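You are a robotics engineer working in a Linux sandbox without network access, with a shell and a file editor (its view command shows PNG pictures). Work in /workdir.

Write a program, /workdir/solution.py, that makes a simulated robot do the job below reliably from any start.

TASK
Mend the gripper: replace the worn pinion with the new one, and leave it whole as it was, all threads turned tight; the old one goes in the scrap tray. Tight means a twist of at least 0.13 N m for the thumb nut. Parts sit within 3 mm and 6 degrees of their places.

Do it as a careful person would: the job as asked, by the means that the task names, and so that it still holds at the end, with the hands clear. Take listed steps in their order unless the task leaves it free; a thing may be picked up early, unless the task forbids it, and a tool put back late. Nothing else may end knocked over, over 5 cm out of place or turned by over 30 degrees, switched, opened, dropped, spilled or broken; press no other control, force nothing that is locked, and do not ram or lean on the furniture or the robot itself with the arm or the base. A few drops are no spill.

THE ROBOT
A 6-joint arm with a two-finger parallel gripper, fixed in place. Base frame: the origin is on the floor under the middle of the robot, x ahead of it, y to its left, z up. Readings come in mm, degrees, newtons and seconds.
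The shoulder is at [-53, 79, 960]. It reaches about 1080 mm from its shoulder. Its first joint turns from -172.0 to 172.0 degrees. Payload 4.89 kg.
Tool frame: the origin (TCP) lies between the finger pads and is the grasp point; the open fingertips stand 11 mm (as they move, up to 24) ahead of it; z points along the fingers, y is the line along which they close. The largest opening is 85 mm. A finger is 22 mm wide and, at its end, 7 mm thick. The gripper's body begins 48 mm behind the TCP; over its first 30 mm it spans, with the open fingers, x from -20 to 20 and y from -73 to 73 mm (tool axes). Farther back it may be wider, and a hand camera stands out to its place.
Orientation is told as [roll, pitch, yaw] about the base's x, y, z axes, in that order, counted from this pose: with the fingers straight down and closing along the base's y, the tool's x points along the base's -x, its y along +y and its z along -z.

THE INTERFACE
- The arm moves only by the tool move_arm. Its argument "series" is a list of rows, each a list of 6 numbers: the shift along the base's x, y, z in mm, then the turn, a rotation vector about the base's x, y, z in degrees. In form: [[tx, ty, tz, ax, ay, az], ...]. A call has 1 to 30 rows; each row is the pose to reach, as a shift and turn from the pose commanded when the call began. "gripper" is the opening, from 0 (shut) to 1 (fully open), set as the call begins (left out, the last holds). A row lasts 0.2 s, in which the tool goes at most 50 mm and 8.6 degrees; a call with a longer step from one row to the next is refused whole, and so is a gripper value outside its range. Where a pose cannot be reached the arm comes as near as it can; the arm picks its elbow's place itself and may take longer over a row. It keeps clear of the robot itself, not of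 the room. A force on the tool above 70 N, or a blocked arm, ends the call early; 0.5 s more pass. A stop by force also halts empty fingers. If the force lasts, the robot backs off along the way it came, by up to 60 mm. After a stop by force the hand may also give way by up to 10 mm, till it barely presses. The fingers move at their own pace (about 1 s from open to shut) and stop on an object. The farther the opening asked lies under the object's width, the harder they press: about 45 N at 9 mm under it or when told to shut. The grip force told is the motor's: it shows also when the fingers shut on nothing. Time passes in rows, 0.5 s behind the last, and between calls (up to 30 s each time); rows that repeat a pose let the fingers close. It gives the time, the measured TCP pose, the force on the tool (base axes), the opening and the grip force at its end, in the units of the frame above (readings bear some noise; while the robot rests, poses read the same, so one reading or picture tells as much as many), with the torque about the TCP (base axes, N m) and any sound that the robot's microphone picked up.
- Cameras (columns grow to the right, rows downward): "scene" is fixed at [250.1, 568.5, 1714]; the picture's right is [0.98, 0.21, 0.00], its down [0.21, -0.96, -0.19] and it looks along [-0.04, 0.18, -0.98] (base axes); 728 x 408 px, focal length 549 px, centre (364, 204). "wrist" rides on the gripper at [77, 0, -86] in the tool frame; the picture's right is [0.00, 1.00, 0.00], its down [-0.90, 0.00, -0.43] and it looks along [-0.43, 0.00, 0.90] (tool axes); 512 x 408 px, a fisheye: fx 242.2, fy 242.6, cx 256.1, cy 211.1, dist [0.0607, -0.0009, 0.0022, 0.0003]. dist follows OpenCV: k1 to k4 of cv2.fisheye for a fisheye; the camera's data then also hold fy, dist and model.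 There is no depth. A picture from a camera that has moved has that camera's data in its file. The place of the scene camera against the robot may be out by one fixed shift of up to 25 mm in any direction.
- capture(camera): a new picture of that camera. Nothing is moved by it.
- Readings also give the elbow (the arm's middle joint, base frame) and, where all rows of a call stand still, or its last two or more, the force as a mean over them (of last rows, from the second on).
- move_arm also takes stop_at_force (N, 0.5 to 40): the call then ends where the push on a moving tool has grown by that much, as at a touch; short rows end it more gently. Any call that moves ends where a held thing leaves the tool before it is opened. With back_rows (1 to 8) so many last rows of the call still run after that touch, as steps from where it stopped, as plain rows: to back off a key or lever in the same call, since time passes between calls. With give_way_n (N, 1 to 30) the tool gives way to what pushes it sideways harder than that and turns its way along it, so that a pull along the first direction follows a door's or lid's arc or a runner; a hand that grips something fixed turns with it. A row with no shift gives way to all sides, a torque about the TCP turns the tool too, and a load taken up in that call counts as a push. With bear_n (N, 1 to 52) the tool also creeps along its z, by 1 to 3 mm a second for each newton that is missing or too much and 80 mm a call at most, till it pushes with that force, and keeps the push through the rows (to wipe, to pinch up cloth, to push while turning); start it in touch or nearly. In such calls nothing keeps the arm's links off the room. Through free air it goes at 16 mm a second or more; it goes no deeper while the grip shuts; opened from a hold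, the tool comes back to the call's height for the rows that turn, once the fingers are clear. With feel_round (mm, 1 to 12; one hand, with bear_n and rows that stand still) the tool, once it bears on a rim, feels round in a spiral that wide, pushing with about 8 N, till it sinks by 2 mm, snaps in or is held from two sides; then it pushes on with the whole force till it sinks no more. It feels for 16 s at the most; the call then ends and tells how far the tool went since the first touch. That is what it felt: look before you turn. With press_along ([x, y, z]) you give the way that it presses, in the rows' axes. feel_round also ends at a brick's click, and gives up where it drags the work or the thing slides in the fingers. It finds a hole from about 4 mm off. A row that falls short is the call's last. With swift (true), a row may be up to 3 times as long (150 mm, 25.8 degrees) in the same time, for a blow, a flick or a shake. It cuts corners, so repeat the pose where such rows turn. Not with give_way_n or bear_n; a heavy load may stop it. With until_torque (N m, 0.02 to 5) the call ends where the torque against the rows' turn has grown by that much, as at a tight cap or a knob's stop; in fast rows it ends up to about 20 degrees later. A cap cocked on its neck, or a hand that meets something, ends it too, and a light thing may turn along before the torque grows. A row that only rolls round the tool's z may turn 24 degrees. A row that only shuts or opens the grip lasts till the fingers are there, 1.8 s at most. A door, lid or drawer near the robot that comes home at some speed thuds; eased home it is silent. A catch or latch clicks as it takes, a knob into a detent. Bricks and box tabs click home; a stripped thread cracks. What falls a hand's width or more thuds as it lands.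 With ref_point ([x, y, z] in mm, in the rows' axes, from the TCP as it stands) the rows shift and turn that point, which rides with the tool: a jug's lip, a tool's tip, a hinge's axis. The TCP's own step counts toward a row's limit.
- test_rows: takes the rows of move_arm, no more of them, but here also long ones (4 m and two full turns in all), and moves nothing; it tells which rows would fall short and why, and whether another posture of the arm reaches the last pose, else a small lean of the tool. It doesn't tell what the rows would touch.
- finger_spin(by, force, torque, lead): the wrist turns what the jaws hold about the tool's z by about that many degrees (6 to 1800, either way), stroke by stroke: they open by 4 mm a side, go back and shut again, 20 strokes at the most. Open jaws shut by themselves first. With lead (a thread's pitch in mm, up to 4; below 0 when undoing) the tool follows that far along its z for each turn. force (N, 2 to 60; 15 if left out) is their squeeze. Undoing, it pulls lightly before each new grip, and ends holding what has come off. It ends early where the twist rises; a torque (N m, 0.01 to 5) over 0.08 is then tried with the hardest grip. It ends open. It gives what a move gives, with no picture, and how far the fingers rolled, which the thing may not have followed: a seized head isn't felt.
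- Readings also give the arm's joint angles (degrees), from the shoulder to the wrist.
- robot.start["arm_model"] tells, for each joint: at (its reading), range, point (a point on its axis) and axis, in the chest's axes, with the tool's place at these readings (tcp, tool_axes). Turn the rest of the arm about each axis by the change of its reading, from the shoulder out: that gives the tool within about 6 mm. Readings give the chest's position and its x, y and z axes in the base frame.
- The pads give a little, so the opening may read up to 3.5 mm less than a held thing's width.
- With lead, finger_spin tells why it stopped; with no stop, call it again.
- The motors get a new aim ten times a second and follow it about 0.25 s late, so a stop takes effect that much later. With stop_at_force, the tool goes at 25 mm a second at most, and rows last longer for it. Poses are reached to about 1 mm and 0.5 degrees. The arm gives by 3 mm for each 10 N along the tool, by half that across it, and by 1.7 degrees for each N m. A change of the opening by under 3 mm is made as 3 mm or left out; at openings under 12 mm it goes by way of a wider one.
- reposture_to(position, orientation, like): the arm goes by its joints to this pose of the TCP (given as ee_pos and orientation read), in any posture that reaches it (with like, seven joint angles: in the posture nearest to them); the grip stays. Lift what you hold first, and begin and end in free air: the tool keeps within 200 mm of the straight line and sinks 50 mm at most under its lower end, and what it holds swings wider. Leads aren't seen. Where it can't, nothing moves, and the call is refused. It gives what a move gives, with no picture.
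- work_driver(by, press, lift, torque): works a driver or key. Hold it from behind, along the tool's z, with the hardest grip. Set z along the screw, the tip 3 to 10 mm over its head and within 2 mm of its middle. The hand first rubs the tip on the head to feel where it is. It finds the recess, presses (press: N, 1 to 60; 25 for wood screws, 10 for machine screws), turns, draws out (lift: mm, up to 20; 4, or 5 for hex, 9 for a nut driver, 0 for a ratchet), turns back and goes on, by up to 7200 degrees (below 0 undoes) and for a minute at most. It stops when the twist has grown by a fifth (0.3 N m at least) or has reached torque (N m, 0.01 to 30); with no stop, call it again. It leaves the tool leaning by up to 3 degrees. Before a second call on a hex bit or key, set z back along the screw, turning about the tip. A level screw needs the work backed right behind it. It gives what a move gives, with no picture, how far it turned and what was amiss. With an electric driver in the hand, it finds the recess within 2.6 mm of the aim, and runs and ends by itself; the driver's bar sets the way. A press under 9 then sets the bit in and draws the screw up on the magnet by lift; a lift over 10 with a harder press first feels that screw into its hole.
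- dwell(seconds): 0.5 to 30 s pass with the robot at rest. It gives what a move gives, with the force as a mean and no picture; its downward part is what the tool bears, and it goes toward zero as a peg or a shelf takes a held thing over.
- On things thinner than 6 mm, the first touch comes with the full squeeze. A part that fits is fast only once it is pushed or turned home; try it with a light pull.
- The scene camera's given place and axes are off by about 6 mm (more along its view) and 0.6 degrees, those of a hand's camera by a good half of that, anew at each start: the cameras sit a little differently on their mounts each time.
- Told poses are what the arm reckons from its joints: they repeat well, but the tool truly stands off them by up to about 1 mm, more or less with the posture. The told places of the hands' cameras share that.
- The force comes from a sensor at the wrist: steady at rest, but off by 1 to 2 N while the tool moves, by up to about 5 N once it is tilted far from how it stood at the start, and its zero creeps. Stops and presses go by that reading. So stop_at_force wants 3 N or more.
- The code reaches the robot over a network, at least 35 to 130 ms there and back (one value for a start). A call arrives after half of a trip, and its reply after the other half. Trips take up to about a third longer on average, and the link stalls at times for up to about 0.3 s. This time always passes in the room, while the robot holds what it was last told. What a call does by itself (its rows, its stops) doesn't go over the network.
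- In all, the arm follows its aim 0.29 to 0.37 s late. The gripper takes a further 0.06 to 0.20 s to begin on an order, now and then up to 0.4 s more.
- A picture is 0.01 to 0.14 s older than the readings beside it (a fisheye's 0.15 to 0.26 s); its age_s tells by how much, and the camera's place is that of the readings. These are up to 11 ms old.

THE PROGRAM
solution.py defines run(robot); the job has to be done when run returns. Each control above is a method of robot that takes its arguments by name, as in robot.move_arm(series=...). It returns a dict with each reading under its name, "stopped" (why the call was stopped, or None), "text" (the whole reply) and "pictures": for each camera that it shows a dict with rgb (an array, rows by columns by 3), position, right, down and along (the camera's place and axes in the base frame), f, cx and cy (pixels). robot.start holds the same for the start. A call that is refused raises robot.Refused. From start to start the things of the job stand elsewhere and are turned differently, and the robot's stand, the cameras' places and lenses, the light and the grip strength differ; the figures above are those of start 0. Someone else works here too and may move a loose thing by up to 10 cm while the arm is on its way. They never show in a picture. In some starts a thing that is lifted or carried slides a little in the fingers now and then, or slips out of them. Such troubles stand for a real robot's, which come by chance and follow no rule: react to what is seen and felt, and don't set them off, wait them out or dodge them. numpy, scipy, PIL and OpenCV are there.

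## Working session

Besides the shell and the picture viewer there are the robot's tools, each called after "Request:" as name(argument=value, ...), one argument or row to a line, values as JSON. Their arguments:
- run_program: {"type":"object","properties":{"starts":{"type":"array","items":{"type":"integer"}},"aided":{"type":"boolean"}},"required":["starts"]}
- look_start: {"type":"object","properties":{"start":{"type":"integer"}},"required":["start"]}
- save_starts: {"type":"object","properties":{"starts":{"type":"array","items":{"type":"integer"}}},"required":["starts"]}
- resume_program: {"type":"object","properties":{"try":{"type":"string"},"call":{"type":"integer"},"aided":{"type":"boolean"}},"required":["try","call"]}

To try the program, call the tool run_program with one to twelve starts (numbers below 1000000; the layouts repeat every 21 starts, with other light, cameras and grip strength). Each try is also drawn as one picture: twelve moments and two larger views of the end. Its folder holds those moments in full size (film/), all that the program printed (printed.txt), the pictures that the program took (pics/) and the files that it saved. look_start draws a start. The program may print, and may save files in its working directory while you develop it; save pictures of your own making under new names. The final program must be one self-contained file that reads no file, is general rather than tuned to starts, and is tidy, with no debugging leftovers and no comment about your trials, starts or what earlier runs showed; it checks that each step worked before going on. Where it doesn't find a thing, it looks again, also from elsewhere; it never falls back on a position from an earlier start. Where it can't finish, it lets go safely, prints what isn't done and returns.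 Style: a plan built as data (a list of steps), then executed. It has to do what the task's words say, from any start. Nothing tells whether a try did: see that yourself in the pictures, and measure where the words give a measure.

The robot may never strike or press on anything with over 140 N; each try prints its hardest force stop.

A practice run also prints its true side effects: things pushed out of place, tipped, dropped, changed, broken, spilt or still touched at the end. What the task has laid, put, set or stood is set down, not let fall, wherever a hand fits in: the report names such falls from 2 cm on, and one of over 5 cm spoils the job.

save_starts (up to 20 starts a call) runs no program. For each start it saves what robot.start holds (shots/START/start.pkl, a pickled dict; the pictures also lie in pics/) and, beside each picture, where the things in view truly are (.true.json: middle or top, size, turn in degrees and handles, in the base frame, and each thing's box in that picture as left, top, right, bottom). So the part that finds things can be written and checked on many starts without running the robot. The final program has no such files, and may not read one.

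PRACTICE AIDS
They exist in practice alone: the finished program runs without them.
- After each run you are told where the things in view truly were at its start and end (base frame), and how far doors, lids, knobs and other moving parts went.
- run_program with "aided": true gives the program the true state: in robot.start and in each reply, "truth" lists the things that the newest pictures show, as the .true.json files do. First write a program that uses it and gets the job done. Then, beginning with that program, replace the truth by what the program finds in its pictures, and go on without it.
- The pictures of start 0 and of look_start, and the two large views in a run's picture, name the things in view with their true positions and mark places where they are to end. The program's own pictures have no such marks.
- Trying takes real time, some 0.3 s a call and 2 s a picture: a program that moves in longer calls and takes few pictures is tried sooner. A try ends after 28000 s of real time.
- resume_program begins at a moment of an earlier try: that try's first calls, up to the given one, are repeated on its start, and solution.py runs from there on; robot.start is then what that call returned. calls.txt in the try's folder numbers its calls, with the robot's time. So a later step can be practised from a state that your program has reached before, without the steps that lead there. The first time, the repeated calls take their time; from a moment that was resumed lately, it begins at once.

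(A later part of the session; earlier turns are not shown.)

Request:
run_program(
  starts=[21,22,25,27,30,31,33,34,35,36,37,39],
  aided=true,
)

```text
start 21: the program ran to its end; ended at 354 s after 171 calls; force stops 0; side effects: service finger0 on the floor; picture: runs/024_start21/film.png
truly, at the start (base frame, mm): new pinion middle [141.0, 609.0, 751.0], turned 129.0 degrees; gear cover middle [210.0, 770.0, 835.0], turned 0.0 degrees; thumb nut middle [132.0, 770.0, 850.0], turned 0.0 degrees; gripper finger middle [171.0, 770.0, 876.0], turned 0.0 degrees; thumb nut middle [288.0, 770.0, 850.0], turned 0.0 degrees; gripper finger middle [249.0, 770.0, 876.0], turned -180.0 degrees; scrap tray top [353.0, 766.0, 744.0], turned 94.0 degrees
truly, at the end (base frame, mm): new pinion middle [141.0, 609.0, 751.0], turned 129.0 degrees; gear cover middle [210.0, 770.0, 835.0], turned 0.0 degrees; toothed slide middle [201.0, 765.0, 835.0], turned 0.0 degrees; toothed slide middle [219.0, 775.0, 835.0], turned -180.0 degrees; thumb nut middle [132.0, 770.0, 850.0], turned 0.0 degrees; gripper finger middle [-262.0, 358.0, 11.0], turned 166.0 degrees; thumb nut middle [288.0, 770.0, 850.0], turned 0.0 degrees; gripper finger middle [249.0, 770.0, 876.0], turned -180.0 degrees; scrap tray top [353.0, 766.0, 744.0], turned 94.0 degrees; leaflet middle [96.0, 1033.0, 873.0], turned 16.0 degrees
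remove left finger: it slipped out of the jaws; trying again
remove left finger: there is no reaching over the place to be looked at; trying again
remove left finger: there is no reaching over the place to be looked at; trying again
remove left finger: there is no reaching over the place to be looked at; trying again
remove left finger: there is no reaching over the place to be looked at; trying again
remove left finger: there is no reaching over the place to be looked at; trying again
remove left finger: there is no reaching over the place to be looked at; trying again
remove left finger: there is no reaching over the place to be looked at; trying again
remove left finger: there is no reaching over the place to be looked at; trying again
Stopped: there were too many setbacks. Not done: remove left finger; remove right finger; unscrew left nut; unscrew right nut; remove cover; scrap worn pinion; put_in new pinion; put_in cover; screw_on left nut; screw_on right nut; click_on left finger; click_on right finger; scrap worn pinion; check
clock 354.0

start 22: the program ran to its end; ended at 1772 s after 1060 calls; force stops 0; side effects: none; picture: runs/024_start22/film.png
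truly, at the start (base frame, mm): new pinion middle [25.0, 796.0, 751.0], turned 143.0 degrees; gear cover middle [210.0, 870.0, 835.0], turned 0.0 degrees; thumb nut middle [132.0, 870.0, 850.0], turned 0.0 degrees; gripper finger middle [171.0, 870.0, 876.0], turned 0.0 degrees; thumb nut middle [288.0, 870.0, 850.0], turned 0.0 degrees; gripper finger middle [249.0, 870.0, 876.0], turned -180.0 degrees; scrap tray top [460.0, 760.0, 744.0], turned 0.0 degrees
truly, at the end (base frame, mm): gear cover middle [210.0, 870.0, 835.0], turned 0.0 degrees; toothed slide middle [201.0, 865.0, 835.0], turned 0.0 degrees; toothed slide middle [218.0, 875.0, 835.0], turned 180.0 degrees; thumb nut middle [132.0, 870.0, 850.0], turned 129.0 degrees; gripper finger middle [100.0, 879.0, 773.0], turned 0.0 degrees; thumb nut middle [288.0, 870.0, 850.0], turned 130.0 degrees; gripper finger middle [-49.0, 741.0, 773.0], turned 107.0 degrees; worn pinion middle [460.0, 760.0, 755.0], turned 0.0 degrees; scrap tray top [460.0, 760.0, 744.0], turned 0.0 degrees; leaflet middle [137.0, 1106.0, 873.0], turned -2.0 degrees; scrap tray middle [460.0, 760.0, 752.0], turned 0.0 degrees
remove right finger: it slipped out of the jaws; trying again
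screw_on left nut: its thread did not catch; trying again
screw_on left nut: it slipped out of the jaws; trying again
screw_on left nut: its thread did not catch; trying again
screw_on right nut: it slipped out of the jaws; trying again
click_on left finger: it slipped out of the jaws; trying again
click_on left finger: it would not stay put to be picked up; trying again
click_on left finger: it would not stay put to be picked up; trying again
click_on left finger: it would not stay put to be picked up; trying again
click_on left finger: it would not stay put to be picked up; trying again
click_on left finger: it would not stay put to be picked up; trying again
click_on left finger: it would not stay put to be picked up; trying again
click_on left finger: it would not stay put to be picked up; trying again
click_on left finger: it would not stay put to be picked up; trying again
Stopped: there were too many setbacks. Not done: click_on left finger; click_on right finger; scrap worn pinion; check
clock 1771.5

start 25: the program ran to its end; ended at 1188 s after 655 calls; force stops 0; side effects: none; picture: runs/024_start25/film.png
truly, at the start (base frame, mm): new pinion middle [459.0, 509.0, 751.0], turned -75.0 degrees; gear cover middle [728.0, 502.0, 835.0], turned -45.0 degrees; thumb nut middle [673.0, 557.0, 850.0], turned -45.0 degrees; gripper finger middle [701.0, 530.0, 876.0], turned -45.0 degrees; thumb nut middle [783.0, 447.0, 850.0], turned -45.0 degrees; gripper finger middle [756.0, 475.0, 876.0], turned 135.0 degrees; scrap tray top [827.0, 248.0, 744.0], turned -45.0 degrees
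truly, at the end (base frame, mm): gear cover middle [728.0, 502.0, 835.0], turned -45.0 degrees; thumb nut middle [673.0, 557.0, 850.0], turned 26.0 degrees; gripper finger middle [701.0, 529.0, 876.0], turned -45.0 degrees; thumb nut middle [783.0, 447.0, 850.0], turned 11.0 degrees; gripper finger middle [756.0, 475.0, 876.0], turned 135.0 degrees; worn pinion middle [827.0, 248.0, 755.0], turned -54.0 degrees; scrap tray top [827.0, 248.0, 744.0], turned -45.0 degrees; leaflet middle [851.0, 686.0, 873.0], turned -43.0 degrees; scrap tray middle [827.0, 248.0, 752.0], turned -45.0 degrees; tennis ball middle [973.0, 293.0, 777.0], turned -13.0 degrees; blue dish middle [973.0, 293.0, 751.0], turned -13.0 degrees
remove right finger: it slipped out of the jaws; trying again
unscrew left nut: it slipped out of the jaws; trying again
put_in cover: it slipped out of the jaws; trying again
screw_on left nut: its thread did not catch; trying again
screw_on left nut: it slipped out of the jaws; trying again
screw_on left nut: it has caught its thread; trying again
screw_on right nut: it slipped out of the jaws; trying again
The gripper is mended, and the worn pinion lies in the scrap tray.
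clock 1187.4

start 27: the program ran to its end; ended at 540 s after 323 calls; force stops 0; side effects: none; picture: runs/024_start27/film.png
truly, at the start (base frame, mm): new pinion middle [373.0, 631.0, 751.0], turned 158.0 degrees; gear cover middle [260.0, 720.0, 835.0], turned 0.0 degrees; toothed slide middle [269.0, 725.0, 835.0], turned -180.0 degrees; thumb nut middle [182.0, 720.0, 850.0], turned 0.0 degrees; gripper finger middle [221.0, 720.0, 876.0], turned 0.0 degrees; thumb nut middle [338.0, 720.0, 850.0], turned 0.0 degrees; gripper finger middle [299.0, 720.0, 876.0], turned -180.0 degrees; scrap tray top [510.0, 610.0, 744.0], turned 0.0 degrees; scrap tray middle [510.0, 610.0, 752.0], turned 0.0 degrees
truly, at the end (base frame, mm): new pinion middle [373.0, 631.0, 751.0], turned 158.0 degrees; gear cover middle [221.0, 576.0, 760.0], turned 0.0 degrees; toothed slide middle [251.0, 715.0, 835.0], turned 0.0 degrees; toothed slide middle [269.0, 725.0, 835.0], turned -180.0 degrees; thumb nut middle [60.0, 561.0, 747.0], turned 72.0 degrees; gripper finger middle [61.0, 650.0, 773.0], turned 0.0 degrees; thumb nut middle [380.0, 560.0, 747.0], turned 21.0 degrees; gripper finger middle [439.0, 800.0, 773.0], turned 180.0 degrees; worn pinion middle [277.0, 718.0, 831.0], turned -105.0 degrees; scrap tray top [511.0, 609.0, 744.0], turned 0.0 degrees; leaflet middle [167.0, 931.0, 873.0], turned 6.0 degrees; scrap tray middle [511.0, 609.0, 752.0], turned 0.0 degrees; tennis ball middle [639.0, 736.0, 777.0], turned -14.0 degrees
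unscrew right nut: it slipped out of the jaws; trying again
scrap worn pinion: it slipped out of the jaws; trying again
Stopped: there is no way to grip the worn pinion. Not done: scrap worn pinion; put_in new pinion; put_in cover; screw_on left nut; screw_on right nut; click_on left finger; click_on right finger; scrap worn pinion; check
clock 540.4

start 30: the program ran to its end; ended at 1461 s after 792 calls; force stops 0; side effects: none; picture: runs/024_start30/film.png
truly, at the start (base frame, mm): new pinion middle [86.0, 651.0, 751.0], turned -63.0 degrees; gear cover middle [260.0, 720.0, 835.0], turned 0.0 degrees; thumb nut middle [182.0, 720.0, 850.0], turned 0.0 degrees; gripper finger middle [221.0, 720.0, 876.0], turned 0.0 degrees; thumb nut middle [338.0, 720.0, 850.0], turned 0.0 degrees; gripper finger middle [299.0, 720.0, 876.0], turned -180.0 degrees; scrap tray top [510.0, 610.0, 744.0], turned 0.0 degrees
truly, at the end (base frame, mm): gear cover middle [260.0, 720.0, 835.0], turned 0.0 degrees; thumb nut middle [182.0, 720.0, 850.0], turned 44.0 degrees; gripper finger middle [222.0, 720.0, 876.0], turned 0.0 degrees; thumb nut middle [338.0, 720.0, 850.0], turned -12.0 degrees; gripper finger middle [299.0, 720.0, 876.0], turned -180.0 degrees; worn pinion middle [510.0, 609.0, 755.0], turned 0.0 degrees; scrap tray top [510.0, 610.0, 744.0], turned 0.0 degrees; leaflet middle [212.0, 936.0, 873.0], turned -19.0 degrees; tennis ball middle [553.0, 782.0, 777.0], turned -18.0 degrees; scrap tray middle [510.0, 610.0, 752.0], turned 0.0 degrees; blue dish middle [553.0, 782.0, 751.0], turned -18.0 degrees
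remove left finger: it slipped out of the jaws; trying again
remove right finger: it slipped out of the jaws; trying again
put_in cover: the jaws shut to 0 mm, not to about 26 mm; trying again
put_in cover: it slipped out of the jaws; trying again
click_on left finger: it slipped out of the jaws; trying again
click_on right finger: it slipped out of the jaws; trying again
The gripper is mended, and the worn pinion lies in the scrap tray.
clock 1460.5

start 31: the program ran to its end; ended at 1565 s after 901 calls; force stops 0; side effects: none; picture: runs/024_start31/film.png
truly, at the start (base frame, mm): new pinion middle [26.0, 791.0, 751.0], turned 50.0 degrees; gear cover middle [160.0, 770.0, 835.0], turned 0.0 degrees; toothed slide middle [169.0, 775.0, 835.0], turned -180.0 degrees; thumb nut middle [82.0, 770.0, 850.0], turned 0.0 degrees; gripper finger middle [121.0, 770.0, 876.0], turned 0.0 degrees; thumb nut middle [238.0, 770.0, 850.0], turned 0.0 degrees; gripper finger middle [199.0, 770.0, 876.0], turned -180.0 degrees; scrap tray top [334.0, 770.0, 744.0], turned -24.0 degrees
truly, at the end (base frame, mm): gear cover middle [160.0, 770.0, 835.0], turned 0.0 degrees; thumb nut middle [82.0, 770.0, 850.0], turned 52.0 degrees; gripper finger middle [121.0, 770.0, 876.0], turned 0.0 degrees; thumb nut middle [238.0, 770.0, 850.0], turned 131.0 degrees; gripper finger middle [198.0, 770.0, 876.0], turned 180.0 degrees; worn pinion middle [334.0, 774.0, 755.0], turned -33.0 degrees; scrap tray top [334.0, 772.0, 744.0], turned -23.0 degrees; leaflet middle [211.0, 1024.0, 873.0], turned 6.0 degrees; scrap tray middle [334.0, 772.0, 752.0], turned -23.0 degrees
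remove left finger: it slipped out of the jaws; trying again
unscrew right nut: it slipped out of the jaws; trying again
unscrew right nut: it slipped out of the jaws; trying again
unscrew right nut: it slipped out of the jaws; trying again
screw_on right nut: its thread did not catch; trying again
screw_on right nut: it slipped out of the jaws; trying again
screw_on right nut: the jaws shut to 0 mm, not to about 21 mm; trying again
screw_on right nut: it slipped out of the jaws; trying again
screw_on right nut: it slipped out of the jaws; trying again
click_on left finger: it slipped out of the jaws; trying again
click_on right finger: it slipped out of the jaws; trying again
The gripper is mended, and the worn pinion lies in the scrap tray.
clock 1564.5

start 33: the program ran to its end; ended at 1025 s after 582 calls; force stops 0; side effects: service pinion worn was dropped, not set down; picture: runs/024_start33/film.png
truly, at the start (base frame, mm): new pinion middle [211.0, 605.0, 751.0], turned 91.0 degrees; gear cover middle [160.0, 770.0, 835.0], turned 0.0 degrees; toothed slide middle [169.0, 775.0, 835.0], turned -180.0 degrees; thumb nut middle [82.0, 770.0, 850.0], turned 0.0 degrees; gripper finger middle [121.0, 770.0, 876.0], turned 0.0 degrees; thumb nut middle [238.0, 770.0, 850.0], turned 0.0 degrees; gripper finger middle [199.0, 770.0, 876.0], turned -180.0 degrees; scrap tray top [298.0, 752.0, 744.0], turned -72.0 degrees
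truly, at the end (base frame, mm): gear cover middle [160.0, 770.0, 835.0], turned 0.0 degrees; thumb nut middle [82.0, 770.0, 850.0], turned -173.0 degrees; gripper finger middle [122.0, 770.0, 876.0], turned 0.0 degrees; thumb nut middle [238.0, 770.0, 850.0], turned 41.0 degrees; gripper finger middle [198.0, 770.0, 876.0], turned -180.0 degrees; worn pinion middle [298.0, 754.0, 755.0], turned 0.0 degrees; scrap tray top [298.0, 752.0, 744.0], turned -72.0 degrees; scrap tray middle [298.0, 752.0, 752.0], turned -72.0 degrees; leaflet middle [80.0, 1011.0, 873.0], turned 15.0 degrees
unscrew left nut: it slipped out of the jaws; trying again
scrap worn pinion: it slipped out of the jaws; trying again
click_on right finger: it slipped out of the jaws; trying again
The gripper is mended, and the worn pinion lies in the scrap tray.
clock 1025.4

start 34: the program ran to its end; ended at 743 s after 317 calls; force stops 0; side effects: none; picture: runs/024_start34/film.png
truly, at the start (base frame, mm): new pinion middle [89.0, 715.0, 751.0], turned -126.0 degrees; gear cover middle [260.0, 820.0, 835.0], turned 0.0 degrees; thumb nut middle [182.0, 820.0, 850.0], turned 0.0 degrees; gripper finger middle [221.0, 820.0, 876.0], turned 0.0 degrees; thumb nut middle [338.0, 820.0, 850.0], turned 0.0 degrees; gripper finger middle [299.0, 820.0, 876.0], turned -180.0 degrees; scrap tray top [280.0, 713.0, 744.0], turned -7.0 degrees
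truly, at the end (base frame, mm): new pinion middle [89.0, 715.0, 751.0], turned -126.0 degrees; gear cover middle [260.0, 820.0, 835.0], turned 0.0 degrees; toothed slide middle [251.0, 815.0, 835.0], turned 0.0 degrees; toothed slide middle [269.0, 825.0, 835.0], turned -180.0 degrees; thumb nut middle [182.0, 820.0, 850.0], turned 0.0 degrees; gripper finger middle [702.0, 999.0, 748.0], turned -104.0 degrees; thumb nut middle [338.0, 820.0, 850.0], turned 0.0 degrees; gripper finger middle [299.0, 820.0, 876.0], turned -180.0 degrees; scrap tray top [280.0, 713.0, 744.0], turned -7.0 degrees; scrap tray middle [280.0, 713.0, 752.0], turned -7.0 degrees
remove left finger: it slipped out of the jaws; trying again
remove left finger: there is no reaching over the place to be looked at; trying again
remove left finger: there is no reaching over the place to be looked at; trying again
remove left finger: there is no reaching over the place to be looked at; trying again
remove left finger: there is no reaching over the place to be looked at; trying again
remove left finger: there is no reaching over the place to be looked at; trying again
remove left finger: there is no reaching over the place to be looked at; trying again
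remove left finger: there is no reaching over the place to be looked at; trying again
remove left finger: there is no reaching over the place to be looked at; trying again
Stopped: there were too many setbacks. Not done: remove left finger; remove right finger; unscrew left nut; unscrew right nut; remove cover; scrap worn pinion; put_in new pinion; put_in cover; screw_on left nut; screw_on right nut; click_on left finger; click_on right finger; scrap worn pinion; check
clock 742.5

start 35: the program ran to its end; ended at 3315 s after 1933 calls; force stops 0; side effects: none; picture: runs/024_start35/film.png
truly, at the start (base frame, mm): new pinion middle [362.0, 494.0, 751.0], turned -82.0 degrees; gear cover middle [622.0, 467.0, 835.0], turned -45.0 degrees; thumb nut middle [567.0, 522.0, 850.0], turned -45.0 degrees; gripper finger middle [595.0, 494.0, 876.0], turned -45.0 degrees; thumb nut middle [677.0, 412.0, 850.0], turned -45.0 degrees; gripper finger middle [649.0, 440.0, 876.0], turned 135.0 degrees; scrap tray top [721.0, 212.0, 744.0], turned -45.0 degrees
truly, at the end (base frame, mm): new pinion middle [359.0, 545.0, 753.0], turned 174.0 degrees; gear cover middle [520.0, 364.0, 760.0], turned -45.0 degrees; toothed slide middle [612.0, 470.0, 835.0], turned -45.0 degrees; toothed slide middle [632.0, 464.0, 835.0], turned 135.0 degrees; thumb nut middle [488.0, 587.0, 747.0], turned 56.0 degrees; gripper finger middle [566.0, 636.0, 773.0], turned -45.0 degrees; thumb nut middle [743.0, 333.0, 747.0], turned -31.0 degrees; gripper finger middle [791.0, 411.0, 773.0], turned 135.0 degrees; worn pinion middle [722.0, 211.0, 755.0], turned -45.0 degrees; scrap tray top [721.0, 212.0, 744.0], turned -45.0 degrees; leaflet middle [776.0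, 695.0, 873.0], turned -46.0 degrees
remove left finger: it slipped out of the jaws; trying again
unscrew left nut: it slipped out of the jaws; trying again
unscrew left nut: the jaws shut to 0 mm, not to about 21 mm; trying again
unscrew left nut: it has caught its thread; trying again
unscrew right nut: it slipped out of the jaws; trying again
unscrew right nut: the jaws shut to 0 mm, not to about 21 mm; trying again
unscrew right nut: it has caught its thread; trying again
scrap worn pinion: it slipped out of the jaws; trying again
put_in new pinion: it slipped out of the jaws; trying again
put_in new pinion: it has slid in the jaws; trying again
put_in new pinion: it could not be gripped upright; trying again
put_in new pinion: it could not be gripped upright; trying again
put_in new pinion: it could not be gripped upright; trying again
put_in new pinion: it could not be gripped upright; trying again
put_in new pinion: it could not be gripped upright; trying again
put_in new pinion: it could not be gripped upright; trying again
put_in new pinion: it could not be gripped upright; trying again
Stopped: there were too many setbacks. Not done: put_in new pinion; put_in cover; screw_on left nut; screw_on right nut; click_on left finger; click_on right finger; scrap worn pinion; check
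clock 3315.4

start 36: the program ran to its end; ended at 1390 s after 757 calls; force stops 0; side effects: none; picture: runs/024_start36/film.png
truly, at the start (base frame, mm): new pinion middle [25.0, 539.0, 751.0], turned -162.0 degrees; gear cover middle [160.0, 720.0, 835.0], turned 0.0 degrees; toothed slide middle [169.0, 725.0, 835.0], turned -180.0 degrees; thumb nut middle [82.0, 720.0, 850.0], turned 0.0 degrees; gripper finger middle [121.0, 720.0, 876.0], turned 0.0 degrees; thumb nut middle [238.0, 720.0, 850.0], turned 0.0 degrees; gripper finger middle [199.0, 720.0, 876.0], turned -180.0 degrees; scrap tray top [183.0, 589.0, 744.0], turned 16.0 degrees
truly, at the end (base frame, mm): gear cover middle [160.0, 720.0, 835.0], turned 0.0 degrees; toothed slide middle [169.0, 725.0, 835.0], turned -180.0 degrees; thumb nut middle [82.0, 720.0, 850.0], turned 40.0 degrees; gripper finger middle [121.0, 720.0, 876.0], turned 0.0 degrees; thumb nut middle [238.0, 720.0, 850.0], turned 16.0 degrees; gripper finger middle [198.0, 720.0, 876.0], turned -180.0 degrees; worn pinion middle [181.0, 601.0, 755.0], turned -68.0 degrees; scrap tray top [183.0, 588.0, 744.0], turned 16.0 degrees; scrap tray middle [183.0, 588.0, 752.0], turned 16.0 degrees; leaflet middle [94.0, 984.0, 873.0], turned -14.0 degrees
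unscrew right nut: it slipped out of the jaws; trying again
remove cover: it slipped out of the jaws; trying again
scrap worn pinion: it slipped out of the jaws; trying again
put_in cover: it slipped out of the jaws; trying again
screw_on left nut: it slipped out of the jaws; trying again
click_on left finger: it slipped out of the jaws; trying again
click_on right finger: it slipped out of the jaws; trying again
The gripper is mended, and the worn pinion lies in the scrap tray.
clock 1389.6

start 37: the program ran to its end; ended at 1460 s after 837 calls; force stops 0; side effects: none; picture: runs/024_start37/film.png
truly, at the start (base frame, mm): new pinion middle [317.0, 602.0, 751.0], turned -48.0 degrees; gear cover middle [210.0, 720.0, 835.0], turned 0.0 degrees; toothed slide middle [219.0, 725.0, 835.0], turned -180.0 degrees; thumb nut middle [132.0, 720.0, 850.0], turned 0.0 degrees; gripper finger middle [171.0, 720.0, 876.0], turned 0.0 degrees; thumb nut middle [288.0, 720.0, 850.0], turned 0.0 degrees; gripper finger middle [249.0, 720.0, 876.0], turned -180.0 degrees; scrap tray top [460.0, 610.0, 744.0], turned 0.0 degrees; scrap tray middle [460.0, 610.0, 752.0], turned 0.0 degrees
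truly, at the end (base frame, mm): gear cover middle [210.0, 720.0, 835.0], turned 0.0 degrees; thumb nut middle [132.0, 720.0, 850.0], turned 50.0 degrees; gripper finger middle [172.0, 720.0, 876.0], turned 1.0 degrees; thumb nut middle [288.0, 720.0, 850.0], turned 36.0 degrees; gripper finger middle [249.0, 720.0, 876.0], turned 180.0 degrees; worn pinion middle [460.0, 611.0, 757.0], turned 134.0 degrees; scrap tray top [461.0, 610.0, 744.0], turned -1.0 degrees; leaflet middle [158.0, 985.0, 873.0], turned -2.0 degrees; scrap tray middle [461.0, 610.0, 752.0], turned -1.0 degrees
remove left finger: it slipped out of the jaws; trying again
remove right finger: it slipped out of the jaws; trying again
scrap worn pinion: it slipped out of the jaws; trying again
put_in cover: it slipped out of the jaws; trying again
screw_on left nut: it slipped out of the jaws; trying again
screw_on left nut: the jaws shut to 0 mm, not to about 21 mm; trying again
screw_on left nut: the jaws shut to 0 mm, not to about 21 mm; trying again
screw_on left nut: the jaws shut to 0 mm, not to about 21 mm; trying again
screw_on left nut: its thread did not catch; trying again
click_on right finger: it slipped out of the jaws; trying again
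The gripper is mended, and the worn pinion lies in the scrap tray.
clock 1459.4

start 39: the program ran to its end; ended at 1425 s after 799 calls; force stops 0; side effects: none; picture: runs/024_start39/film.png
truly, at the start (base frame, mm): new pinion middle [184.0, 684.0, 751.0], turned 79.0 degrees; gear cover middle [160.0, 820.0, 835.0], turned 0.0 degrees; thumb nut middle [82.0, 820.0, 850.0], turned 0.0 degrees; gripper finger middle [121.0, 820.0, 876.0], turned 0.0 degrees; thumb nut middle [238.0, 820.0, 850.0], turned 0.0 degrees; gripper finger middle [199.0, 820.0, 876.0], turned -180.0 degrees; scrap tray top [410.0, 710.0, 744.0], turned 0.0 degrees
truly, at the end (base frame, mm): gear cover middle [160.0, 820.0, 835.0], turned 0.0 degrees; thumb nut middle [82.0, 820.0, 850.0], turned -172.0 degrees; gripper finger middle [122.0, 820.0, 876.0], turned 0.0 degrees; thumb nut middle [238.0, 820.0, 850.0], turned 57.0 degrees; gripper finger middle [198.0, 820.0, 876.0], turned 180.0 degrees; worn pinion middle [410.0, 711.0, 755.0], turned -9.0 degrees; scrap tray top [410.0, 710.0, 744.0], turned 0.0 degrees; leaflet middle [181.0, 1074.0, 873.0], turned -16.0 degrees; scrap tray middle [410.0, 710.0, 752.0], turned 0.0 degrees
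remove right finger: it slipped out of the jaws; trying again
unscrew left nut: it slipped out of the jaws; trying again
remove cover: it slipped out of the jaws; trying again
screw_on left nut: it slipped out of the jaws; trying again
screw_on left nut: it slipped out of the jaws; trying again
screw_on right nut: it slipped out of the jaws; trying again
click_on left finger: it slipped out of the jaws; trying again
click_on right finger: it has slid in the jaws; trying again
click_on right finger: it slipped out of the jaws; trying again
The gripper is mended, and the worn pinion lies in the scrap tray.
clock 1425.1
```

```bash
cd /workdir && ls && wc -l src/*.py && cat mk.sh mki.sh && cat src/a_geom.py src/b_models.py
```

```text
cam.py
dev.py
devwrap.py
e1.py
e10.py
e11.py
e2.py
e3.py
e4.py
e5.py
e6.py
e7.py
e8.py
e9.py
ed.py
ev.sh
lg.sh
lib0.py
mk.sh
mki.sh
mkres.py
pics
runs
shots
solution.py
src
src_v1
src_v2
start0
t1.py
t10.py
t11.py
t12.py
t13.py
t14.py
t2.py
t3.py
t4.py
t5.py
t6.py
t7.py
t8.py
t9.py
tmp
view.py
vp.py
  167 src/a_geom.py
  148 src/b_models.py
  338 src/c_view.py
  197 src/d_arm.py
  186 src/e_bench.py
  326 src/f_eyes.py
  294 src/g_hands.py
  257 src/h_job.py
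 1913 total
#!/bin/bash
# mk.sh [final | extra.py]
cd /workdir
if [ "$1" = final ]; then cat src/*.py > solution.py; else cat src/*.py devwrap.py $1 > solution.py; fi
python3 -c "import ast;ast.parse(open('solution.py').read())" && wc -l solution.py
#!/bin/bash
# mki.sh p who n seed [extra]
sed -e "s/__P__/$1/" -e "s/__WHO__/$2/" -e "s/__N__/$3/" -e "s/__SEED__/$4/" tmp/inj.py > tmp/inj2.py; [ -n "$5" ] && cat $5 >> tmp/inj2.py; ./mk.sh tmp/inj2.py
"""Mend the gripper on the bench: strip it, swap the worn pinion for the new one, rebuild it.

Lengths are in mm, angles in degrees and forces in N. A pose is a 4 x 4 matrix.
"""
from copy import copy
from functools import lru_cache
from itertools import product
from operator import itemgetter
from typing import NamedTuple

import cv2
import numpy as np
from scipy import ndimage
from scipy.spatial import ConvexHull
from scipy.spatial.transform import Rotation

first = itemgetter(0)


# ---------------------------------------------------------------- poses

def rot(vector):
    return Rotation.from_rotvec(vector, degrees=True).as_matrix()


def rotvec(matrix):
    return Rotation.from_matrix(matrix[:3, :3]).as_rotvec(degrees=True)


def frame(x=0.0, y=0.0, z=0.0, rx=0.0, ry=0.0, rz=0.0):
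    """A turn by rz about z, then a tilt by the rotation vector (rx, ry), then a shift."""
    pose = np.eye(4)
    pose[:3, :3] = rot([rx, ry, 0.0]) @ rot([0.0, 0.0, rz])
    pose[:3, 3] = x, y, z
    return pose


def unframe(pose):
    """The six numbers from which frame() makes this pose."""
    axis = np.cross([0.0, 0.0, 1.0], pose[:3, 2])
    length = np.linalg.norm(axis)
    axis = axis / length if length > 1e-9 else np.array([1.0, 0.0, 0.0])
    tilt = axis * np.degrees(np.arctan2(length, pose[2, 2]))
    flat = rot(-tilt) @ pose[:3, :3]
    return np.array([*pose[:3, 3], *tilt[:2], np.degrees(np.arctan2(flat[1, 0], flat[0, 0]))])


def inv(pose):
    return np.linalg.inv(pose)


def carry(pose, points):
    return np.asarray(points, float) @ pose[:3, :3].T + pose[:3, 3]


def sine(angle):
    return np.sin(np.radians(angle))


def wrap(angle, period=360.0):
    return (angle + period / 2) % period - period / 2


def tilt_of(pose):
    return np.degrees(np.arccos(np.clip(pose[2, 2], -1.0, 1.0)))


def apart(a, b):
    """Horizontal distance between two poses."""
    return np.linalg.norm(a[:2, 3] - b[:2, 3])


def lattice(*axes):
    return np.stack(np.meshgrid(*axes, indexing="ij"), -1)


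# ---------------------------------------------------------------- shapes

def disc(radius, count=20):
    angles = np.arange(count) * 2 * np.pi / count
    return radius / np.cos(np.pi / count) ** 0.5 * np.c_[np.cos(angles), np.sin(angles)]


def slab(length, width, radius=0.0, x=0.0):
    """A rectangle about (x, 0), with rounded corners if a radius is given."""
    steps = np.linspace(0, np.pi / 2, 4) if radius else np.zeros(1)
    signs = ((1, 1), (-1, 1), (-1, -1), (1, -1))
    return np.array([(x + sx * (length / 2 - radius) + radius * np.cos(a + k * np.pi / 2),
                      sy * (width / 2 - radius) + radius * np.sin(a + k * np.pi / 2))
                     for k, (sx, sy) in enumerate(signs) for a in steps])


def level(outline, z):
    return np.c_[outline, np.full(len(outline), z)]


def prism(outline, low, high):
    return np.vstack([level(outline, low), level(outline, high)])


class Solid:
    """The convex hull of some corners; weight tells how much its edges count in a fit."""

    def __init__(self, corners, colour="dark", weight=1.0):
        self.corners, self.colour, self.weight = np.asarray(corners, float), colour, weight
        self.middle = self.corners.mean(0)
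        hull = ConvexHull(self.corners)
        normals = hull.equations[:, :3]
        edges = []
        for face, (triangle, neighbours) in enumerate(zip(hull.simplices, hull.neighbors)):
            for k, other in enumerate(neighbours):
                start, end = self.corners[np.delete(triangle, k)]
                length = np.linalg.norm(end - start)
                if other > face and length > 0.5 and normals[face] @ normals[other] < 0.99999:
                    count = max(1, round(length / 2))
                    edges += [(start + (end - start) * (n + 0.5) / count, (end - start) / length,
                               normals[face], normals[other], self.middle) for n in range(count)]
        self.edges = np.array(edges)
        planes = np.unique(hull.equations.round(5), axis=0)
        self.normals, self.offsets = planes[:, :3], -planes[:, 3]

    def span(self, points, ways, margin=0.0):
        """Where the lines points + t * ways enter and leave the solid, grown by a margin."""
        gaps = self.offsets + margin - points @ self.normals.T
        rates = ways @ self.normals.T
        rates = np.where(np.abs(rates) < 1e-9, 1e-9, rates)
        steps = gaps / rates
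        return (np.where(rates < 0, steps, -np.inf).max(-1),
                np.where(rates > 0, steps, np.inf).min(-1))

    def hides(self, points, eye, margin):
        enter, leave = self.span(points, eye - points, margin)
        return np.maximum(enter, 0.0) < np.minimum(leave, 1.0)


class Shape:
    """Solids that make up one thing; those that sit on others are listed after them."""

    def __init__(self, *solids):
        self.solids = solids
        self.corners = np.vstack([s.corners for s in solids])
        self.middle = (self.corners.min(0) + self.corners.max(0)) / 2
        owners = [s for s in solids if s.weight for _ in s.edges]
        self.edges = np.vstack([s.edges for s in solids if s.weight])
        self.weights = np.array([s.weight for s in owners])
        self.dark = np.array([s.colour == "dark" for s in owners])

    def at(self, pose, weight=1.0):
        return [Solid(carry(pose, s.corners), s.colour, s.weight * weight) for s in self.solids]

    def rest(self, pose):
        """The pose, shifted to touch the plane z = 0 with the shape's middle over the origin."""
        return frame(*-carry(pose, self.middle)[:2], -carry(pose, self.corners)[:, 2].min()) @ pose

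    def hides(self, points, eye, margin):
        return np.any([s.hides(points, eye, margin) for s in self.solids], axis=0)

    def outline(self, eye):
        """Indices of the edge samples that show as edges from this eye."""
        points = self.edges[:, 0]
        sight = eye - points
        sight /= np.linalg.norm(sight, axis=1, keepdims=True)
        one, other = np.einsum("ij,ikj->ki", sight, self.edges[:, 2:4])
        sharp = np.einsum("ij,ij->i", self.edges[:, 2], self.edges[:, 3]) < 0.6
        rim = one * other < 0
        shown = np.flatnonzero(rim | sharp & (np.minimum(one, other) > 0.2) & ~self.dark)
        return shown[~self.hides(points[shown] + 0.5 * sight[shown], eye, -0.01)]


# ---------------------------------------------------------------- the parts
# Each has its origin in the middle of its underside. The stand's origin is the gearbox floor.

STAND_HEIGHT = 75.0
COVER_TOP = 28.0
KNOB_TOP = 41.0
STUD_X = 78.0
POST_X = 40.0
THREAD = 6.0         # the turns that a nut makes on its stud, and the mm that it goes
HEADWAY = 53.0       # under the ends of the gripper's body
TOOTH_PITCH = 360 / 14
TOOTH_HEIGHT = 10.0
TRAY_FLOOR = 4.0


def mark(outline, z, weight=1.0):
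    return Solid(prism(outline, z, z + 0.05), "dark", weight)


def bore(length, weight):
    return [mark(disc(3.05, 12), z, weight) for z in (-0.05, length)]


def pinion_shape(colour):
    return Shape(Solid(prism(disc(14.5), 0, TOOTH_HEIGHT), colour, 0),
                 Solid(prism(disc(8), TOOTH_HEIGHT, 23), colour), *bore(23, 3))


NUT = Shape(Solid(prism(disc(7, 16), 0, 4), "brass"), Solid(prism(disc(10.9), 4, 15), "brass"),
            *bore(15, 2))
NEW_PINION = pinion_shape("grey")
WORN_PINION = pinion_shape("brown")
FINGER = Shape(Solid([*prism(slab(20, 21.7), 0, 25), *level(slab(7.5, 18, x=6.25), 66)]),
               Solid(prism(slab(2, 17, x=11), 38.3, 65.2), "orange"))
COVER = Shape(Solid(prism(slab(184, 56, 7.5), 0, COVER_TOP), "grey"),
              *[mark(slab(38, 13.6, x=x), COVER_TOP) for x in (-POST_X, POST_X)],
              *[mark(disc(3.5, 12) + (x, 0), COVER_TOP) for x in (-STUD_X, STUD_X)],
              Solid(prism(slab(25.7, 25.7, 2.5), COVER_TOP, KNOB_TOP - 0.3)))
STAND = Shape(Solid(prism(slab(120, 100), -STAND_HEIGHT, -69), "blue"),
              Solid(prism(disc(28, 12), -69, -22)),
              Solid(prism(slab(184, 56), -22, 0)))
GEARBOX = Shape(*STAND.solids, Solid(prism(slab(184, 56), 0, 0.1), "grey"),
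                Solid(prism(slab(130, 50), 0, 11), "grey"),
                *[Solid(prism(slab(20, 30, x=x), 11, 24), "grey") for x in (-POST_X, POST_X)],
                *[Solid(prism(slab(12, 12, x=x), 24, 40), "grey") for x in (-POST_X, POST_X)],
                *[Solid(prism(slab(6, 6, x=x), 0, 37), "grey") for x in (-STUD_X, STUD_X)])
WHOLE = Shape(*STAND.at(frame(), 0), *COVER.solids,
              *NUT.at(frame(-STUD_X, 0, COVER_TOP)), *NUT.at(frame(STUD_X, 0, COVER_TOP)),
              *FINGER.at(frame(-POST_X, 0, COVER_TOP), 0.3),
              *FINGER.at(frame(POST_X, 0, COVER_TOP, rz=180), 0.3))
TRAY = Shape(Solid(prism(slab(120, 100, 6), 0, TRAY_FLOOR), "red", 0),
             *[Solid(prism(slab(4, 100, x=x), 0, 25), "red") for x in (-58, 58)],
             *[Solid(prism(slab(120, 4) + (0, y), 0, 25), "red") for y in (-48, 48)])


def tip_reach(opening):
    """How far the fingertips stand ahead of the TCP."""
    return np.sqrt(57.15 ** 2 - (opening / 2 - 5) ** 2) - 33.0


@lru_cache(maxsize=None)
def hand_shape(opening, with_camera=True):
    """The gripper in the hand's frame: origin at the TCP, z up its fingers, y across its jaws."""
    tip, gap = -tip_reach(opening), opening / 2

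    def link(half_width, side, *outline):
        return Solid([(x, side * y, z) for x in (-half_width, half_width) for y, z in outline])

    solids = [piece for side in (-1, 1) for piece in (
        link(11, side, (gap, tip), (gap + 7, tip), (gap + 13, tip + 38), (gap, tip + 38)),
        link(14, side, (gap + 1, tip + 38), (gap + 16, tip + 37), (gap + 33, tip + 52),
             (gap + 33, tip + 64), (gap + 1, tip + 58)),
        link(20, side, (gap + 1, tip + 48), (gap + 15, tip + 48), (73, 65), (73, 90), (5, 90)))]
    solids.append(Solid(prism(disc(39, 12), 64, 110)))
    if with_camera:
        solids.append(Solid([(x, y, z) for y in (-25, 25)
                             for x, z in ((-50, 68), (-97, 82), (-105, 115), (-50, 115))]))
    return Shape(*solids)


@lru_cache(maxsize=None)
def cloud(shape):
    """Points all over a shape, for telling how near it comes to other things."""
    points = []
    for solid in shape.solids:
        axes = [np.arange(low + 1, high, 7.0)
                for low, high in zip(solid.corners.min(0), solid.corners.max(0))]
        grid = lattice(*axes).reshape(-1, 3)
        depth = (solid.offsets - grid @ solid.normals.T).min(1, initial=np.inf)
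        points += [solid.corners, solid.edges[::3, 0], grid[(depth > 0) & (depth < 7)]]
    return np.vstack(points)


class Kind(NamedTuple):
    shape: Shape
    cues: tuple          # (colour, width) of the blobs that give it away
    period: float        # the turn after which it is the same again
    likeness: float = 0.48   # the least score in a picture with which it counts as found
    merit: float = 0.95      # the same for close pictures, with the agreement of the edges added
    width: float = 0     # between the jaws, when it stands
    grasp: float = 0     # height of the TCP over its underside
    turns: tuple = ()    # the hand's possible turns against it, the best first
    entry: float = 0     # height over its seat at which it is free of its mount
    tilts: tuple = ()    # the tilts (rx, ry) at which it can stand or lie
    waist: float = 0     # where along its axis it is gripped when it lies
    girth: float = 0     # its width there
    rights: float = 0    # the tilt from which it safely settles upright


PINION = dict(period=TOOTH_PITCH, width=15.5, grasp=36, turns=tuple(np.arange(14) * TOOTH_PITCH),
              entry=24, tilts=((0, 0), (0, 90), (0, 117), (0, 180)), waist=8.5, girth=28, rights=24)
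KINDS = {
    "finger": Kind(FINGER, (("dark", 24),), 360, width=22, grasp=29, turns=(180, 0), entry=12,
                   tilts=((0, 0), (0, -107), (0, -90), (0, 87), (92, 0), (-92, 0)), waist=14, girth=21, rights=10),
    "nut": Kind(NUT, (("brass", 22),), 1, width=21, grasp=26, turns=tuple(range(0, 360, 15)), entry=9,
                tilts=((0, 0), (0, 45), (0, 90), (0, 180)), waist=10.5, girth=21, rights=22),
    "cover": Kind(COVER, (("grey", 56), ("dark", 26)), 180, merit=1.3, width=26, grasp=53, turns=(0, 180), entry=40,
                  tilts=((0, 0), (90, 0)), waist=41, girth=26, rights=24),
    "worn pinion": Kind(WORN_PINION, (("brown", 28),), likeness=0.37, merit=0.85, **PINION),
    "new pinion": Kind(NEW_PINION, (("grey", 30),), **PINION),
    "tray": Kind(TRAY, (("red", 100),), 180),
}
SEATS = {
    "left finger": frame(-POST_X, 0, COVER_TOP),
    "right finger": frame(POST_X, 0, COVER_TOP, rz=180),
    "left nut": frame(-STUD_X, 0, COVER_TOP),
    "right nut": frame(STUD_X, 0, COVER_TOP),
    "cover": frame(),
    "worn pinion": frame(),
    "new pinion": frame(),
    "tray": frame(),
}


@lru_cache(maxsize=None)
def stances(kind, tilt):
    """The poses, for all yaws, in which a part with this tilt touches a floor at the origin."""
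    period = kind.period if tilt in ((0, 0), (0, 180)) else 360
    return [kind.shape.rest(frame(rz=yaw) @ frame(0, 0, 0, *tilt))
            for yaw in np.arange(0, period, 12 if kind.period > 90 else 30)]


def leanings(kind):
    """Tilts at which a part may lean on something."""
    sides = ((0, 1), (1, 0), (0, -1), (-1, 0))[:max(1, int(kind.period / 90))]
    return [(angle * x, angle * y) for angle in (28, 62, 140) for x, y in sides]
```

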